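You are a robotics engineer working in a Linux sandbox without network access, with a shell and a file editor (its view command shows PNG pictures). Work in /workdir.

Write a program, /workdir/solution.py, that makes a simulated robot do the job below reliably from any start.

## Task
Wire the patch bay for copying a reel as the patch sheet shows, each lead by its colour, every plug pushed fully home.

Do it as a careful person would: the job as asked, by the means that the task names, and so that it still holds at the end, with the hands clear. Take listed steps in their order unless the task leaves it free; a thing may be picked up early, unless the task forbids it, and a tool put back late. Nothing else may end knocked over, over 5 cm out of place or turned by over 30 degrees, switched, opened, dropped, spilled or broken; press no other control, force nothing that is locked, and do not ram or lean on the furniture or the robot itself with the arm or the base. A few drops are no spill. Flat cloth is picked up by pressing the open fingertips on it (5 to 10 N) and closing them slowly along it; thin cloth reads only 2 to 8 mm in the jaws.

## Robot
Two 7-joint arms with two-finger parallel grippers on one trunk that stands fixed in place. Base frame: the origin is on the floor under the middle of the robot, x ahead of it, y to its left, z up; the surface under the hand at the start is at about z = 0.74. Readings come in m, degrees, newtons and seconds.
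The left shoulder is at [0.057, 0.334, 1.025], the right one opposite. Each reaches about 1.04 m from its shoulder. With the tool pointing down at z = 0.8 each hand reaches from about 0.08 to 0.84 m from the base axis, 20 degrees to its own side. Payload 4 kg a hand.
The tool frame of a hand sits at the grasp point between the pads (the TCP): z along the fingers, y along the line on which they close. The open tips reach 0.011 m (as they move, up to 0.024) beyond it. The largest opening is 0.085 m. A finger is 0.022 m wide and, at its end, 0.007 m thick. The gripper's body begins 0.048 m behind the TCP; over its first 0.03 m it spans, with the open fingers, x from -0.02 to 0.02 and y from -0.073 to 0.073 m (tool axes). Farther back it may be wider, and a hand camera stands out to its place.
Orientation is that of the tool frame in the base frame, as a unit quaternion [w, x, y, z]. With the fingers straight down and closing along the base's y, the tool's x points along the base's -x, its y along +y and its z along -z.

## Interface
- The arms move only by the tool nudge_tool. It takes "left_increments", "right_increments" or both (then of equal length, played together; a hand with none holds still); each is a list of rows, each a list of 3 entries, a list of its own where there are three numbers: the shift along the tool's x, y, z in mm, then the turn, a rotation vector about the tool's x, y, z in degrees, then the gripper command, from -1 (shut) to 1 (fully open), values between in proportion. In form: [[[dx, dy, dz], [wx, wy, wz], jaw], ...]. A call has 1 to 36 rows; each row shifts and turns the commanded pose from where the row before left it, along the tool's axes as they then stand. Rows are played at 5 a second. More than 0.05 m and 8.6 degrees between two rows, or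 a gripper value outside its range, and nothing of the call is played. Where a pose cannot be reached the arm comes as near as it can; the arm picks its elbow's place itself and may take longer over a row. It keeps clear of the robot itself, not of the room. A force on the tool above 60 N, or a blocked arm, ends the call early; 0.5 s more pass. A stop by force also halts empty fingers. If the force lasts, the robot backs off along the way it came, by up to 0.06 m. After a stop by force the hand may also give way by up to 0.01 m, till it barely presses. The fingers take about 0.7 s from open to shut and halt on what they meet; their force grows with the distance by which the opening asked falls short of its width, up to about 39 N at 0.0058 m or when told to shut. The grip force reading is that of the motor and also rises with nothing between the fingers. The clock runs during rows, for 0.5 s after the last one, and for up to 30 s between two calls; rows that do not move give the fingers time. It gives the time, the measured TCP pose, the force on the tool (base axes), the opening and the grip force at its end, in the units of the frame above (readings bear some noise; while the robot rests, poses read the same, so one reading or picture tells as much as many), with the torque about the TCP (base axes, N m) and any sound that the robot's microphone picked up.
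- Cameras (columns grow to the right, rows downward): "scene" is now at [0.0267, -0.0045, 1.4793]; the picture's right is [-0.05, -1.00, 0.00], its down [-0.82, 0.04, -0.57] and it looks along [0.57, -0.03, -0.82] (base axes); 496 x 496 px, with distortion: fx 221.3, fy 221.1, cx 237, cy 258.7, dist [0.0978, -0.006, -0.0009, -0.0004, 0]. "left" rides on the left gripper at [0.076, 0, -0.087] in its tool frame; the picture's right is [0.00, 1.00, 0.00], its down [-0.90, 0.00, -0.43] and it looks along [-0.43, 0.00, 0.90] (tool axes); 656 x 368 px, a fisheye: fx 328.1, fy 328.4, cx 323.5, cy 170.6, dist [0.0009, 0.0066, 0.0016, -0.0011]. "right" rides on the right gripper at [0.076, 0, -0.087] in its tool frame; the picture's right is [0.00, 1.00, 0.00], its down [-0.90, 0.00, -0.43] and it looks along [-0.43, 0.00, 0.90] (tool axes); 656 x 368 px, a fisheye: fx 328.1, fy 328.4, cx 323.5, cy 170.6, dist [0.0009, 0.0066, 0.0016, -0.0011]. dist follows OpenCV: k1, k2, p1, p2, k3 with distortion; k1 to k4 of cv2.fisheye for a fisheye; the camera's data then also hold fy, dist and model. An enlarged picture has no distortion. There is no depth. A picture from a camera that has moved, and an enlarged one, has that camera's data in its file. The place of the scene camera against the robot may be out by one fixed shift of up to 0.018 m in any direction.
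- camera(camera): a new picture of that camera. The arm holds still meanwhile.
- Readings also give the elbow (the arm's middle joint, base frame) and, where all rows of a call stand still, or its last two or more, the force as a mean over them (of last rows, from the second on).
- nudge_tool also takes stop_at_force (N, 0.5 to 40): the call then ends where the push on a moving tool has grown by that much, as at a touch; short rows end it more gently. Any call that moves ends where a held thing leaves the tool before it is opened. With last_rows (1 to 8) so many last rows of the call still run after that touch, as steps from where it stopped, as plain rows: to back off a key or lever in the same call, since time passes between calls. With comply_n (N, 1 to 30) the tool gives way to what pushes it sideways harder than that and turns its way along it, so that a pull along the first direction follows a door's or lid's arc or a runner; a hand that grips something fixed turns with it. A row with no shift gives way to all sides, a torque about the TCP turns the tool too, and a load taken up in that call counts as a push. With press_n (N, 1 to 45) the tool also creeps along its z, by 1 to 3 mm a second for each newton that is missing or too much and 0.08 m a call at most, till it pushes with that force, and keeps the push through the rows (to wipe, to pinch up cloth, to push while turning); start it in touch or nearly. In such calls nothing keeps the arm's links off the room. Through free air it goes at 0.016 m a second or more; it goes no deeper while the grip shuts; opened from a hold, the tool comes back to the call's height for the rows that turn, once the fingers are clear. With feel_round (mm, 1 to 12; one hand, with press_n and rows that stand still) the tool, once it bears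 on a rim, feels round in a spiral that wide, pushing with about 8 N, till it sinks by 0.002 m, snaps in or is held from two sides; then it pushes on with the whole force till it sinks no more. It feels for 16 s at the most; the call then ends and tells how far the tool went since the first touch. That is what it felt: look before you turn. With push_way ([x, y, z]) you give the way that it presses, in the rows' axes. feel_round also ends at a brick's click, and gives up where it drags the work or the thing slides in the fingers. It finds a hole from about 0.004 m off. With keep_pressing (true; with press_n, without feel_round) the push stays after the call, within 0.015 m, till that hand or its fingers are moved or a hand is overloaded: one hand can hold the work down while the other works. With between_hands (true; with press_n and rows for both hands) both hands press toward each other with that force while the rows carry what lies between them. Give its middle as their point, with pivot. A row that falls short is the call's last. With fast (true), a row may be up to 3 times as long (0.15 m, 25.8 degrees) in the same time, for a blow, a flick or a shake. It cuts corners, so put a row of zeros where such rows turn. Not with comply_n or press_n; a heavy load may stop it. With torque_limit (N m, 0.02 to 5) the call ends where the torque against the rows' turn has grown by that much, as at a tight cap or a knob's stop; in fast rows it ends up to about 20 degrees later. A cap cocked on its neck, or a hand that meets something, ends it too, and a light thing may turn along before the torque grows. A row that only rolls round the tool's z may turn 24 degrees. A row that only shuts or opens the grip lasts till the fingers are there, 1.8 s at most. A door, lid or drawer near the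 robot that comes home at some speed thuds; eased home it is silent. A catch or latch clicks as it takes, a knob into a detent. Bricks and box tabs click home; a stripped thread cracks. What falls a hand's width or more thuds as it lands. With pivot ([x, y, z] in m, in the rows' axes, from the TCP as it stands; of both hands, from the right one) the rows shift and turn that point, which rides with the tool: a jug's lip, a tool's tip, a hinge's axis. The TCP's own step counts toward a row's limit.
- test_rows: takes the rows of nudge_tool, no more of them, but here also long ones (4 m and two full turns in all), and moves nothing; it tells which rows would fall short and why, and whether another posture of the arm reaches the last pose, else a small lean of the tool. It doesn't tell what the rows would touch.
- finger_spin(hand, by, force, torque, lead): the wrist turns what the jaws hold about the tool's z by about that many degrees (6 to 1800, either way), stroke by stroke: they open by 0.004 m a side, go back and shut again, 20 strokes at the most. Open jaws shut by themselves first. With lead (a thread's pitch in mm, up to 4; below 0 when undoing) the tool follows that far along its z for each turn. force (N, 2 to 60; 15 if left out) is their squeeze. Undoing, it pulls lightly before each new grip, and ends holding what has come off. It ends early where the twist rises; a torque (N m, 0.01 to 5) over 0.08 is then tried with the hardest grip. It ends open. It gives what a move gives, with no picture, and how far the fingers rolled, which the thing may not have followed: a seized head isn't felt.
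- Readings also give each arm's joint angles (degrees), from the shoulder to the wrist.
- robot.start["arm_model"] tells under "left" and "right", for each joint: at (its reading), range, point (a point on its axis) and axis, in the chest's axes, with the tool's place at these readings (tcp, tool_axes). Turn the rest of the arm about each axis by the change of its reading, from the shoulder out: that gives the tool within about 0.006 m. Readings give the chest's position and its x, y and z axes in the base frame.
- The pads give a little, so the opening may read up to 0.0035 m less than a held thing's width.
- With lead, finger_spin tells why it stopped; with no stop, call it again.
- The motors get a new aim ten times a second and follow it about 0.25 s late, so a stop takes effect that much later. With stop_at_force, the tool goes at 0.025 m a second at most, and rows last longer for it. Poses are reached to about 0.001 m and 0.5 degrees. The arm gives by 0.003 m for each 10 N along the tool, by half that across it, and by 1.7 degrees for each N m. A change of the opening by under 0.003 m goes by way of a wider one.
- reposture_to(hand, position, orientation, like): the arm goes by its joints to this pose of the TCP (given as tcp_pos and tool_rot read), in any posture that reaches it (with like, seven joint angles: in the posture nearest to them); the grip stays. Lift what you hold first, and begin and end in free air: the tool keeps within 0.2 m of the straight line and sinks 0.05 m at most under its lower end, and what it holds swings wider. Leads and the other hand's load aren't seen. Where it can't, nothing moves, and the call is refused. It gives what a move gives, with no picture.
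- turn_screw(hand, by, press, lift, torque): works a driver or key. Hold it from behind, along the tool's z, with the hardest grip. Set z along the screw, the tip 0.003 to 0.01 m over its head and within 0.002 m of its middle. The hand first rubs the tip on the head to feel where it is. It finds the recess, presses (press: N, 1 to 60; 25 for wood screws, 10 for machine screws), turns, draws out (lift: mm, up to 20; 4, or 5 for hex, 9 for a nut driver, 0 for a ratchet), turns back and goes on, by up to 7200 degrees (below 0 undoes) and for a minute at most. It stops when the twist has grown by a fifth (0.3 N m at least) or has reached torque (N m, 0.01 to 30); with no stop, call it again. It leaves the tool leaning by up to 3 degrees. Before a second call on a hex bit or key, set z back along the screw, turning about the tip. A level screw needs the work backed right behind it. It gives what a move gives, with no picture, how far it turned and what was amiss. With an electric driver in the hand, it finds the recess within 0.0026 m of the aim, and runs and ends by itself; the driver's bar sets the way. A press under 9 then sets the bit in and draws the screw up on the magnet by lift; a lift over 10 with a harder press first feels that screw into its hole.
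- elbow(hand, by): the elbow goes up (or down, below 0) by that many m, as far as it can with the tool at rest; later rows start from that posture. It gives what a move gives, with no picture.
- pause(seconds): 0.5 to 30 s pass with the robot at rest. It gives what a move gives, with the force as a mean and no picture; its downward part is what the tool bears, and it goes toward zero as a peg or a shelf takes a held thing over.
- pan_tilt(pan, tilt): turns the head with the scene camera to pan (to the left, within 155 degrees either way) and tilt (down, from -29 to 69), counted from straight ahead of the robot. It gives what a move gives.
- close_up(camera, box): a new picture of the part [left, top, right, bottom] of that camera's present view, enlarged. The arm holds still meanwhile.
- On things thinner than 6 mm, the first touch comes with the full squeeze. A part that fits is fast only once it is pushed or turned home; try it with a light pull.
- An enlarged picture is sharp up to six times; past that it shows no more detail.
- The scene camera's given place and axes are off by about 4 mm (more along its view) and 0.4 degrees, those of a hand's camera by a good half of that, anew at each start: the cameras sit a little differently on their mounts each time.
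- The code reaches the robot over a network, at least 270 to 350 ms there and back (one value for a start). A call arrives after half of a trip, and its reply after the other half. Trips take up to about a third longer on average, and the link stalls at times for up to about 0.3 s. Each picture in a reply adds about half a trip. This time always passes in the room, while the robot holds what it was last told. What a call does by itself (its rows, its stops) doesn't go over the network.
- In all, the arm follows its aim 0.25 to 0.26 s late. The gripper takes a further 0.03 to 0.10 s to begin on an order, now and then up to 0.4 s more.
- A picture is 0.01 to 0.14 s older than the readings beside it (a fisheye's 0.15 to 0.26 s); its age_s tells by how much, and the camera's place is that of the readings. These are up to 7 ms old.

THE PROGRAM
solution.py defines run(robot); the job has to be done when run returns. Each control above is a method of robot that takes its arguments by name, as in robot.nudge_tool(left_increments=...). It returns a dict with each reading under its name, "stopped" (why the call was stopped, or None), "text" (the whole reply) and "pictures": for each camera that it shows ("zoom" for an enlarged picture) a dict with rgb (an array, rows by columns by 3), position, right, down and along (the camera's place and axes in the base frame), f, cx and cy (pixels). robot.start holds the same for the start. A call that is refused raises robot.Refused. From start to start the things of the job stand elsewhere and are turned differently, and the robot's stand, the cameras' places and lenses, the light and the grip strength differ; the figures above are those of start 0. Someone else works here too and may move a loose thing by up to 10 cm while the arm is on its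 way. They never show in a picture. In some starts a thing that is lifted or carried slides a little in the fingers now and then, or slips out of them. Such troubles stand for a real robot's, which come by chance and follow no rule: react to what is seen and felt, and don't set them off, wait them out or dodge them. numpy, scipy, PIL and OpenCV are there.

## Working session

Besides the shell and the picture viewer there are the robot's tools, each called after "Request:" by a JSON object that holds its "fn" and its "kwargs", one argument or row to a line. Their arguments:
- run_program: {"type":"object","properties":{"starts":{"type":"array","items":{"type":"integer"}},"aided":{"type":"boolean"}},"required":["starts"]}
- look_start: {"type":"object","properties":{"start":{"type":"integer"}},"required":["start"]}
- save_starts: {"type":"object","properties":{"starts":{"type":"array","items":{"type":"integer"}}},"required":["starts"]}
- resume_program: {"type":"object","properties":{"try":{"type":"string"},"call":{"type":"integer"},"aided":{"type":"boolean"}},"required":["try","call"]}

Start 0 reads:
time_s: 0.0
left_tcp_pos: [0.4621, 0.286, 1.0648]
left_tool_rot: [0.0, 0.0, 1.0, 0.0]
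left_force: [0.4, -0.3, 0.4]
left_wrist_torque: [0.01, 0.0, 0.0]
left_gripper_width: 0.0851
left_finger_force: 0.0
left_joint angles: [-37.6, 25.1, -66.0, 86.4, 23.0, 83.3, 151.0]
left_elbow: [0.1932, 0.4436, 1.4064]
right_tcp_pos: [0.5164, -0.1691, 1.0186]
right_tool_rot: [0.0, 0.0, 1.0, 0.0]
right_force: [0.0, 0.0, 0.2]
right_wrist_torque: [0.01, 0.01, 0.01]
right_gripper_width: 0.0852
right_finger_force: 0.0
right_joint angles: [-5.4, 31.0, -41.9, 78.0, 20.5, 78.7, 143.7]
right_elbow: [0.2718, -0.3571, 1.388]
chest position: [0.0, 0.0001, 1.0247]
chest axes: [[1.0, 0.0, 0.0], [0.0, 1.0, 0.0], [0.0, 0.0, 1.0]]
head pan, tilt: [-3.1, 55.2]
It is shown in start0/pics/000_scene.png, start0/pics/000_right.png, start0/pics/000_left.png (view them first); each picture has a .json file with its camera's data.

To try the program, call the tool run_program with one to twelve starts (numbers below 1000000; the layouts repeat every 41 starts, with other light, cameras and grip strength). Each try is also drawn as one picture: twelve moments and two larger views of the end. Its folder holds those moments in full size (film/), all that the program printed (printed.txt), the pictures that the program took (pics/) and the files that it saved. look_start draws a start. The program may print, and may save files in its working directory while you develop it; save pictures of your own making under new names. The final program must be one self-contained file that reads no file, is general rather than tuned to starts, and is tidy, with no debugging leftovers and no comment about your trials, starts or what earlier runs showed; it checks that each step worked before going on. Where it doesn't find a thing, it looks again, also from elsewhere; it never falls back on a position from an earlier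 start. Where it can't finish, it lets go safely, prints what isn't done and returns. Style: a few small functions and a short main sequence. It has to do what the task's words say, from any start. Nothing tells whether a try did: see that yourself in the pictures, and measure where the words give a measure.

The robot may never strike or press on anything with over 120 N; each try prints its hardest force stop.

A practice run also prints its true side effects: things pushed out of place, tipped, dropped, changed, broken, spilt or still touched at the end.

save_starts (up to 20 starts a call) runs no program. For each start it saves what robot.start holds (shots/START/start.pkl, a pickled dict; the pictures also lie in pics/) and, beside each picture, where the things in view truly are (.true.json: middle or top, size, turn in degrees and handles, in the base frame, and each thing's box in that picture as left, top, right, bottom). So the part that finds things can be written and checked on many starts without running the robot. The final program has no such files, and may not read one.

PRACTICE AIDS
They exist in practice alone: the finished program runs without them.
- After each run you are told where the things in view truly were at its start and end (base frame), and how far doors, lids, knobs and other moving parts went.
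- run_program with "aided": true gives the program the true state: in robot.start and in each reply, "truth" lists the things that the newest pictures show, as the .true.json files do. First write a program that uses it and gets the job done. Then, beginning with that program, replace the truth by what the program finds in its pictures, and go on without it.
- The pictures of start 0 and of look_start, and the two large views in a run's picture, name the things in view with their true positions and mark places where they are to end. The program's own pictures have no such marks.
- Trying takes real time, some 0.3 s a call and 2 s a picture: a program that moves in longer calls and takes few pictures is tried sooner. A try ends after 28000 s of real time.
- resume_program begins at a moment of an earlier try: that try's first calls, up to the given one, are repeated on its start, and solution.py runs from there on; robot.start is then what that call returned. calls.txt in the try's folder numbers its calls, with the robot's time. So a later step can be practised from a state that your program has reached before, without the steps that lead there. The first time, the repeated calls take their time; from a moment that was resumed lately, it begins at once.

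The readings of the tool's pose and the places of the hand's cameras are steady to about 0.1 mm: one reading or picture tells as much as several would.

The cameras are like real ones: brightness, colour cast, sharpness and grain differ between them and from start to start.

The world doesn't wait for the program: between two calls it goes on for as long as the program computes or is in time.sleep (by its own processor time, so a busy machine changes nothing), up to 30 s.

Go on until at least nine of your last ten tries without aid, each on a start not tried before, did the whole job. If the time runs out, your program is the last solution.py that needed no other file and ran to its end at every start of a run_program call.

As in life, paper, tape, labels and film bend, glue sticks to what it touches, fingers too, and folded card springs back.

```bash
cd /workdir; ls -laR . | head -50; cat start0/pics/*.json; nproc; free -g
```

```text
.:
total 16
drwxr-xr-x  4 agent agent 4096 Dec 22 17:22 .
drwxr-xr-x 22 root  root  4096 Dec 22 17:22 ..
drwxr-xr-x  2 agent agent 4096 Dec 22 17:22 pics
drwxr-xr-x  3 agent agent 4096 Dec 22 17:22 start0

./pics:
total 8
drwxr-xr-x 2 agent agent 4096 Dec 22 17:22 .
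drwxr-xr-x 4 agent agent 4096 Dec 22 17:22 ..

./start0:
total 12
drwxr-xr-x 3 agent agent 4096 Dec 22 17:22 .
drwxr-xr-x 4 agent agent 4096 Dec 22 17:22 ..
drwxr-xr-x 2 agent agent 4096 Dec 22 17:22 pics

./start0/pics:
total 1016
drwxr-xr-x 2 agent agent   4096 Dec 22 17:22 .
drwxr-xr-x 3 agent agent   4096 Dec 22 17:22 ..
-rw-r--r-- 1 agent agent    269 Jan  1  1970 000_left.json
-rw-r--r-- 1 agent agent 316490 Jan  1  1970 000_left.png
-rw-r--r-- 1 agent agent    271 Jan  1  1970 000_right.json
-rw-r--r-- 1 agent agent 367667 Jan  1  1970 000_right.png
-rw-r--r-- 1 agent agent    277 Jan  1  1970 000_scene.json
-rw-r--r-- 1 agent agent 330406 Jan  1  1970 000_scene.png
{"position": [0.3862, 0.2859, 1.152], "right": [0.0009, 1.0, 0.0002], "down": [0.903, -0.0008, 0.4296], "along": [0.4296, -0.0002, -0.903], "f": 328.1, "cx": 323.5, "cy": 170.6, "fy": 328.4, "dist": [0.0009, 0.0066, 0.0016, -0.0011], "model": "fisheye", "age_s": 0.224}{"position": [0.4403, -0.1694, 1.1061], "right": [0.0012, 1.0, 0.0003], "down": [0.903, -0.0012, 0.4296], "along": [0.4296, -0.0003, -0.903], "f": 328.1, "cx": 323.5, "cy": 170.6, "fy": 328.4, "dist": [0.0009, 0.0066, 0.0016, -0.0011], "model": "fisheye", "age_s": 0.239}{"position": [0.0267, -0.0045, 1.4793], "right": [-0.0538, -0.9985, 0.0], "down": [-0.8204, 0.0442, -0.57], "along": [0.5692, -0.0307, -0.8216], "f": 221.3, "cx": 237.0, "cy": 258.7, "fy": 221.1, "dist": [0.0978, -0.006, -0.0009, -0.0004, 0], "model": "radial", "age_s": 0.042}2
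               total        used        free      shared  buff/cache   available
Mem:               3           0           3           0           0           3
Swap:              0           0           0
```

View /workdir/start0/pics/000_scene.png

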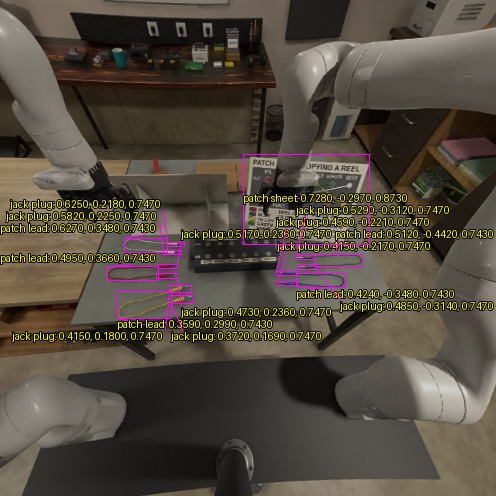

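View /workdir/start0/pics/000_right.png

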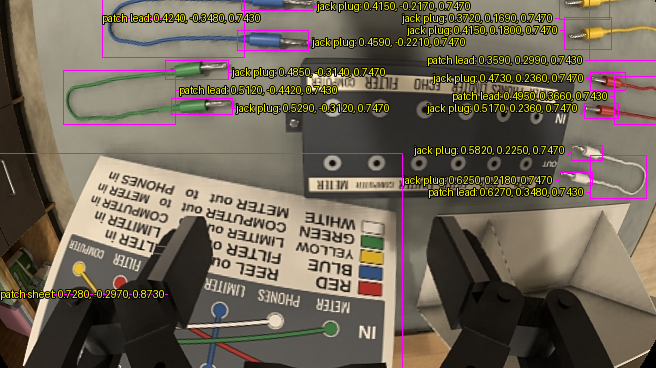

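View /workdir/start0/pics/000_left.png

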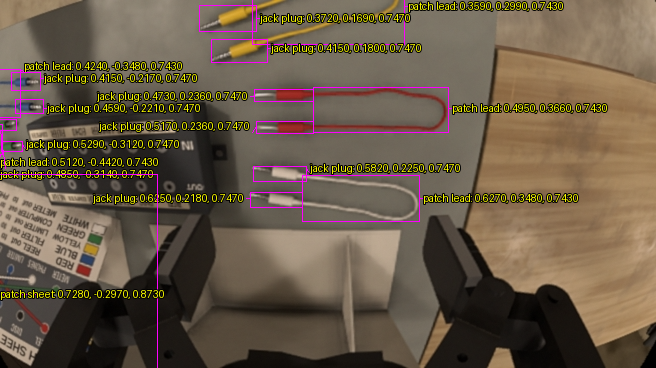

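Request:
{"fn": "save_starts", "kwargs": {
  "starts": [0,1,2,3,4,5,6,7,8,9,10,11,12,13,14,15,16,17,18,19]
}}

```text
shots/0: start.pkl, pics/000_scene.true.json, pics/000_right.true.json, pics/000_left.true.json
shots/1: start.pkl, pics/000_scene.true.json, pics/000_right.true.json, pics/000_left.true.json
shots/2: start.pkl, pics/000_scene.true.json, pics/000_right.true.json, pics/000_left.true.json
shots/3: start.pkl, pics/000_scene.true.json, pics/000_right.true.json, pics/000_left.true.json
shots/4: start.pkl, pics/000_scene.true.json, pics/000_right.true.json, pics/000_left.true.json
shots/5: start.pkl, pics/000_scene.true.json, pics/000_right.true.json, pics/000_left.true.json
shots/6: start.pkl, pics/000_scene.true.json, pics/000_right.true.json, pics/000_left.true.json
shots/7: start.pkl, pics/000_scene.true.json, pics/000_right.true.json, pics/000_left.true.json
shots/8: start.pkl, pics/000_scene.true.json, pics/000_right.true.json, pics/000_left.true.json
shots/9: start.pkl, pics/000_scene.true.json, pics/000_right.true.json, pics/000_left.true.json
shots/10: start.pkl, pics/000_scene.true.json, pics/000_right.true.json, pics/000_left.true.json
shots/11: start.pkl, pics/000_scene.true.json, pics/000_right.true.json, pics/000_left.true.json
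shots/12: start.pkl, pics/000_scene.true.json, pics/000_right.true.json, pics/000_left.true.json
shots/13: start.pkl, pics/000_scene.true.json, pics/000_right.true.json, pics/000_left.true.json
shots/14: start.pkl, pics/000_scene.true.json, pics/000_right.true.json, pics/000_left.true.json
shots/15: start.pkl, pics/000_scene.true.json, pics/000_right.true.json, pics/000_left.true.json
shots/16: start.pkl, pics/000_scene.true.json, pics/000_right.true.json, pics/000_left.true.json
shots/17: start.pkl, pics/000_scene.true.json, pics/000_right.true.json, pics/000_left.true.json
shots/18: start.pkl, pics/000_scene.true.json, pics/000_right.true.json, pics/000_left.true.json
shots/19: start.pkl, pics/000_scene.true.json, pics/000_right.true.json, pics/000_left.true.json
```

Request:
{"fn": "look_start", "kwargs": {
  "start": 1
}}

```text
time_s: 0.0
left_tcp_pos: [0.5039, 0.339, 1.0799]
left_tool_rot: [0.0, 0.0, 1.0, 0.0]
left_force: [0.1, -0.3, 0.0]
left_wrist_torque: [0.02, 0.0, -0.04]
left_gripper_width: 0.0851
left_finger_force: 0.0
left_joint angles: [34.9, 23.6, 56.3, 79.6, -19.5, 87.0, -159.9]
left_elbow: [0.2056, 0.2357, 1.4053]
right_tcp_pos: [0.4473, -0.1069, 1.0483]
right_tool_rot: [0.001, 0.0, 1.0, 0.0]
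right_force: [1.7, -0.4, 0.1]
right_wrist_torque: [-0.01, -0.02, -0.01]
right_gripper_width: 0.0853
right_finger_force: 0.2
right_joint angles: [8.1, 22.5, -32.4, 81.7, 12.1, 79.2, 139.2]
right_elbow: [0.2184, -0.3155, 1.4169]
chest position: [0.0001, -0.0001, 1.0248]
chest axes: [[1.0, 0.0, 0.0], [0.0, 1.0, 0.0], [0.0, 0.0, 1.0]]
head pan, tilt: [6.5, 54.5]
pictures: runs/002_start1/pics/000_scene.png, runs/002_start1/pics/000_right.png, runs/002_start1/pics/000_left.png
```

```bash
cd /workdir; ls -R shots/0; cat shots/0/pics/000_scene.true.json; python3 -c "
import pickle
d=pickle.load(open('shots/0/start.pkl','rb'))
for k,v in d.items():
    if k=='pictures':
        for c,p in v.items(): print(c,{a:(b if a!='rgb' else b.shape) for a,b in p.items()})
    else: print(k,repr(v))
"; python3 -V; pip list 2>/dev/null
```

```text
shots/0:
pics
start.pkl

shots/0/pics:
000_left.json
000_left.png
000_left.true.json
000_right.json
000_right.png
000_right.true.json
000_scene.json
000_scene.png
000_scene.true.json
{"time_s": 0.0, "things": [{"name": "patch lead", "centre": [0.495, 0.366, 0.743], "corners": [[0.515, 0.445, 0.742], [0.481, 0.447, 0.742], [0.473, 0.272, 0.747], [0.517, 0.272, 0.747]], "top_z": 0.747, "box": [107, 266, 158, 280]}, {"name": "jack plug", "centre": [0.473, 0.236, 0.747], "size": [0.015, 0.015, 0.076], "yaw": 165.0, "tilt": 90, "foot_top_z": [0.74, 0.755], "box": [156, 273, 177, 278]}, {"name": "jack plug", "centre": [0.517, 0.236, 0.747], "size": [0.015, 0.015, 0.076], "yaw": 107.0, "tilt": 90, "foot_top_z": [0.74, 0.755], "box": [158, 264, 177, 268]}, {"name": "patch lead", "centre": [0.424, -0.348, 0.743], "corners": [[0.412, -0.253, 0.747], [0.402, -0.42, 0.742], [0.434, -0.427, 0.742], [0.456, -0.257, 0.747]], "top_z": 0.747, "box": [296, 273, 345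, 287]}, {"name": "jack plug", "centre": [0.415, -0.217, 0.747], "size": [0.015, 0.015, 0.076], "yaw": 53.0, "tilt": 90, "foot_top_z": [0.74, 0.755], "box": [277, 281, 297, 285]}, {"name": "jack plug", "centre": [0.459, -0.221, 0.747], "size": [0.015, 0.015, 0.076], "yaw": 155.0, "tilt": 90, "foot_top_z": [0.74, 0.755], "box": [276, 271, 296, 275]}, {"name": "patch lead", "centre": [0.359, 0.299, 0.743], "corners": [[0.359, 0.374, 0.742], [0.322, 0.368, 0.742], [0.363, 0.203, 0.747], [0.405, 0.215, 0.747]], "top_z": 0.747, "box": [117, 291, 171, 318]}, {"name": "jack plug", "centre": [0.372, 0.169, 0.747], "size": [0.015, 0.015, 0.076], "yaw": 161.0, "tilt": 90, "foot_top_z": [0.74, 0.755], "box": [171, 295, 193, 303]}, {"name": "jack plug", "centre": [0.415, 0.18, 0.747], "size": [0.015, 0.015, 0.076], "yaw": 178.0, "tilt": 90, "foot_top_z": [0.74, 0.755], "box": [169, 285, 191, 292]}, {"name": "patch lead", "centre": [0.512, -0.442, 0.743], "corners": [[0.531, -0.348, 0.747], [0.487, -0.349, 0.747], [0.496, -0.522, 0.742], [0.529, -0.521, 0.742]], "top_z": 0.747, "box": [314, 254, 362, 266]}, {"name": "jack plug", "centre": [0.485, -0.314, 0.747], "size": [0.015, 0.015, 0.076], "yaw": 169.0, "tilt": 90, "foot_top_z": [0.74, 0.755], "box": [298, 264, 317, 269]}, {"name": "jack plug", "centre": [0.529, -0.312, 0.747], "size": [0.015, 0.015, 0.076], "yaw": 90.0, "tilt": 90, "foot_top_z": [0.74, 0.755], "box": [296, 255, 314, 259]}, {"name": "patch lead", "centre": [0.627, 0.348, 0.743], "corners": [[0.626, 0.424, 0.742], [0.589, 0.261, 0.747], [0.632, 0.253, 0.747], [0.658, 0.421, 0.742]], "top_z": 0.747, "box": [124, 238, 167, 252]}, {"name": "jack plug", "centre": [0.582, 0.225, 0.747], "size": [0.015, 0.015, 0.076], "yaw": 71.0, "tilt": 90, "foot_top_z": [0.74, 0.755],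 "box": [163, 250, 181, 254]}, {"name": "jack plug", "centre": [0.625, 0.218, 0.747], "size": [0.015, 0.015, 0.076], "yaw": 153.0, "tilt": 90, "foot_top_z": [0.74, 0.755], "box": [167, 242, 184, 246]}, {"name": "patch sheet", "centre": [0.728, -0.297, 0.873], "size": [0.42, 0.193, 0.265], "yaw": -102.0, "tilt": 0, "foot_top_z": [0.74, 1.005], "box": [243, 154, 369, 244]}]}stopped None
text 'time_s: 0.0\nleft_tcp_pos: [0.4621, 0.286, 1.0648]\nleft_tool_rot: [0.0, 0.0, 1.0, 0.0]\nleft_force: [0.4, -0.3, 0.4]\nleft_wrist_torque: [0.01, 0.0, 0.0]\nleft_gripper_width: 0.0851\nleft_finger_force: 0.0\nleft_joint angles: [-37.6, 25.1, -66.0, 86.4, 23.0, 83.3, 151.0]\nleft_elbow: [0.1932, 0.4436, 1.4064]\nright_tcp_pos: [0.5164, -0.1691, 1.0186]\nright_tool_rot: [0.0, 0.0, 1.0, 0.0]\nright_force: [0.0, 0.0, 0.2]\nright_wrist_torque: [0.01, 0.01, 0.01]\nright_gripper_width: 0.0852\nright_finger_force: 0.0\nright_joint angles: [-5.4, 31.0, -41.9, 78.0, 20.5, 78.7, 143.7]\nright_elbow: [0.2718, -0.3571, 1.388]\nchest position: [0.0, 0.0001, 1.0247]\nchest axes: [[1.0, 0.0, 0.0], [0.0, 1.0, 0.0], [0.0, 0.0, 1.0]]\nhead pan, tilt: [-3.1, 55.2]'
time_s 0.0
left_tcp_pos [0.4621, 0.286, 1.0648]
left_tool_rot [0.0, 0.0, 1.0, 0.0]
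left_force [0.4, -0.3, 0.4]
left_wrist_torque [0.01, 0.0, 0.0]
left_gripper_width 0.0851
left_finger_force 0.0
left_joint angles [-37.6, 25.1, -66.0, 86.4, 23.0, 83.3, 151.0]
left_elbow [0.1932, 0.4436, 1.4064]
right_tcp_pos [0.5164, -0.1691, 1.0186]
right_tool_rot [0.0, 0.0, 1.0, 0.0]
right_force [0.0, 0.0, 0.2]
right_wrist_torque [0.01, 0.01, 0.01]
right_gripper_width 0.0852
right_finger_force 0.0
right_joint angles [-5.4, 31.0, -41.9, 78.0, 20.5, 78.7, 143.7]
right_elbow [0.2718, -0.3571, 1.388]
chest position [0.0, 0.0001, 1.0247]
chest axes [[1.0, 0.0, 0.0], [0.0, 1.0, 0.0], [0.0, 0.0, 1.0]]
head pan, tilt [-3.1, 55.2]
scene {'position': array([ 0.0267, -0.0045,  1.4793]), 'right': array([-0.0538, -0.9985,  0.    ]), 'down': array([-0.8204,  0.0442, -0.57  ]), 'along': array([ 0.5692, -0.0307, -0.8216]), 'f': 221.3, 'cx': 237.0, 'cy': 258.7, 'fy': 221.1, 'dist': array([ 0.0978, -0.006 , -0.0009, -0.0004,  0.    ]), 'model': 'radial', 'age_s': 0.042, 'rgb': (496, 496, 3)}
right {'position': array([ 0.4403, -0.1694,  1.1061]), 'right': array([1.2e-03, 1.0e+00, 3.0e-04]), 'down': array([ 0.903 , -0.0012,  0.4296]), 'along': array([ 4.296e-01, -3.000e-04, -9.030e-01]), 'f': 328.1, 'cx': 323.5, 'cy': 170.6, 'fy': 328.4, 'dist': array([ 0.0009,  0.0066,  0.0016, -0.0011]), 'model': 'fisheye', 'age_s': 0.239, 'rgb': (368, 656, 3)}
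left {'position': array([0.3862, 0.2859, 1.152 ]), 'right': array([9.e-04, 1.e+00, 2.e-04]), 'down': array([ 9.030e-01, -8.000e-04,  4.296e-01]), 'along': array([ 4.296e-01, -2.000e-04, -9.030e-01]), 'f': 328.1, 'cx': 323.5, 'cy': 170.6, 'fy': 328.4, 'dist': array([ 0.0009,  0.0066,  0.0016, -0.0011]), 'model': 'fisheye', 'age_s': 0.224, 'rgb': (368, 656, 3)}
arm_model {'left': {'at': [-37.61, 25.1, -65.97, 86.43, 22.96, 83.33, 151.01], 'range': [[-175.0, 175.0], [-126.0, 126.0], [-175.0, 175.0], [2.0, 145.0], [-175.0, 175.0], [-117.0, 117.0], [-175.0, 175.0]], 'point': [[0.06, 0.33, -0.1284], [0.0567, 0.3343, 0.0], [0.1235, 0.3938, 0.1905], [0.1916, 0.443, 0.3835], [0.3701, 0.3374, 0.3618], [0.4621, 0.2862, 0.3495], [0.462, 0.2861, 0.1821]], 'axis': [[0.0, 0.0, -1.0], [-0.6103, 0.7922, 0.0], [0.336, 0.2589, 0.9056], [0.4066, 0.8274, -0.3874], [0.8689, -0.4813, -0.116], [0.4846, 0.8748, 0.0], [0.0002, -0.0001, -1.0]], 'slides': [False, False, False, False, False, False, False], 'tcp': [0.462, 0.286, 0.04], 'tool_axes': [[-1.0, -0.0001, -0.0002], [-0.0001, 1.0, -0.0001], [0.0002, -0.0001, -1.0]]}, 'right': {'at': [-5.45, 31.0, -41.91, 77.96, 20.54, 78.69, 143.66], 'range': [[-175.0, 175.0], [-126.0, 126.0], [-175.0, 175.0], [2.0, 145.0], [-175.0, 175.0], [-117.0, 117.0], [-175.0, 175.0]], 'point': [[0.06, -0.33, -0.1284], [0.0595, -0.3354, 0.0], [0.1668, -0.352, 0.1803], [0.2714, -0.3572, 0.3629], [0.4329, -0.231, 0.3242], [0.5165, -0.1694, 0.3034], [0.5164, -0.1692, 0.136]], 'axis': [[0.0, 0.0, 1.0], [0.0949, 0.9955, 0.0], [-0.5127, 0.0489, -0.8572], [-0.4994, 0.7951, 0.344], [-0.79, -0.581, 0.1961], [-0.5925, 0.8056, -0.0001], [-0.0001, 0.0, 1.0]], 'slides': [False, False, False, False, False, False, False], 'tcp': [0.5164, -0.1692, -0.0061], 'tool_axes': [[-1.0, 0.0001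, -0.0001], [0.0001, 1.0, 0.0], [0.0001, 0.0, -1.0]]}}
Python 3.13.15
```

Request:
{"fn": "save_starts", "kwargs": {
  "starts": [20,21,22,23,24,25,26,27,28,29,30,31,32,33,34,35,36,37,38,39]
}}

```text
shots/20: start.pkl, pics/000_scene.true.json, pics/000_right.true.json, pics/000_left.true.json
shots/21: start.pkl, pics/000_scene.true.json, pics/000_right.true.json, pics/000_left.true.json
shots/22: start.pkl, pics/000_scene.true.json, pics/000_right.true.json, pics/000_left.true.json
shots/23: start.pkl, pics/000_scene.true.json, pics/000_right.true.json, pics/000_left.true.json
shots/24: start.pkl, pics/000_scene.true.json, pics/000_right.true.json, pics/000_left.true.json
shots/25: start.pkl, pics/000_scene.true.json, pics/000_right.true.json, pics/000_left.true.json
shots/26: start.pkl, pics/000_scene.true.json, pics/000_right.true.json, pics/000_left.true.json
shots/27: start.pkl, pics/000_scene.true.json, pics/000_right.true.json, pics/000_left.true.json
shots/28: start.pkl, pics/000_scene.true.json, pics/000_right.true.json, pics/000_left.true.json
shots/29: start.pkl, pics/000_scene.true.json, pics/000_right.true.json, pics/000_left.true.json
shots/30: start.pkl, pics/000_scene.true.json, pics/000_right.true.json, pics/000_left.true.json
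shots/31: start.pkl, pics/000_scene.true.json, pics/000_right.true.json, pics/000_left.true.json
shots/32: start.pkl, pics/000_scene.true.json, pics/000_right.true.json, pics/000_left.true.json
shots/33: start.pkl, pics/000_scene.true.json, pics/000_right.true.json, pics/000_left.true.json
shots/34: start.pkl, pics/000_scene.true.json, pics/000_right.true.json, pics/000_left.true.json
shots/35: start.pkl, pics/000_scene.true.json, pics/000_right.true.json, pics/000_left.true.json
shots/36: start.pkl, pics/000_scene.true.json, pics/000_right.true.json, pics/000_left.true.json
shots/37: start.pkl, pics/000_scene.true.json, pics/000_right.true.json, pics/000_left.true.json
shots/38: start.pkl, pics/000_scene.true.json, pics/000_right.true.json, pics/000_left.true.json
shots/39: start.pkl, pics/000_scene.true.json, pics/000_right.true.json, pics/000_left.true.json
```

```bash
cd /workdir; mkdir -p v; cat > mont.py <<'E'
import sys, pickle, numpy as np, cv2
def load(s): return pickle.load(open(f'shots/{s}/start.pkl','rb'))
def grid(ims,n):
    h=max(i.shape[0] for i in ims); w=max(i.shape[1] for i in ims)
    rows=(len(ims)+n-1)//n
    out=np.zeros((rows*h,n*w,3),np.uint8)
    for k,i in enumerate(ims):
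        if i.ndim==2: i=np.dstack([i]*3)
        out[k//n*h:k//n*h+i.shape[0],k%n*w:k%n*w+i.shape[1]]=i
    return out
def save(p,im): cv2.imwrite(p,np.ascontiguousarray(im[...,::-1]) if im.ndim==3 else im)
if __name__=='__main__':
    for g in range(4):
        ims=[]
        for s in range(g*10,g*10+10):
            im=load(s)['pictures']['scene']['rgb'][130:370,60:440]
            im=cv2.resize(im,None,fx=1.5,fy=1.5,interpolation=cv2.INTER_CUBIC)
            cv2.putText(im,str(s),(5,20),0,0.7,(255,255,0),2)
            ims.append(im)
        save(f'v/m{g}.png',grid(ims,3))
E
python3 mont.py; python3 -c "
import numpy, scipy, cv2, PIL; print(numpy.__version__, scipy.__version__, cv2.__version__, PIL.__version__)"; fc-list | head -30; find / -name "*.ttf" -o -name "*.otf" 2>/dev/null | head -30
```

```text
2.3.5 1.16.1 4.12.0 12.3.0
```

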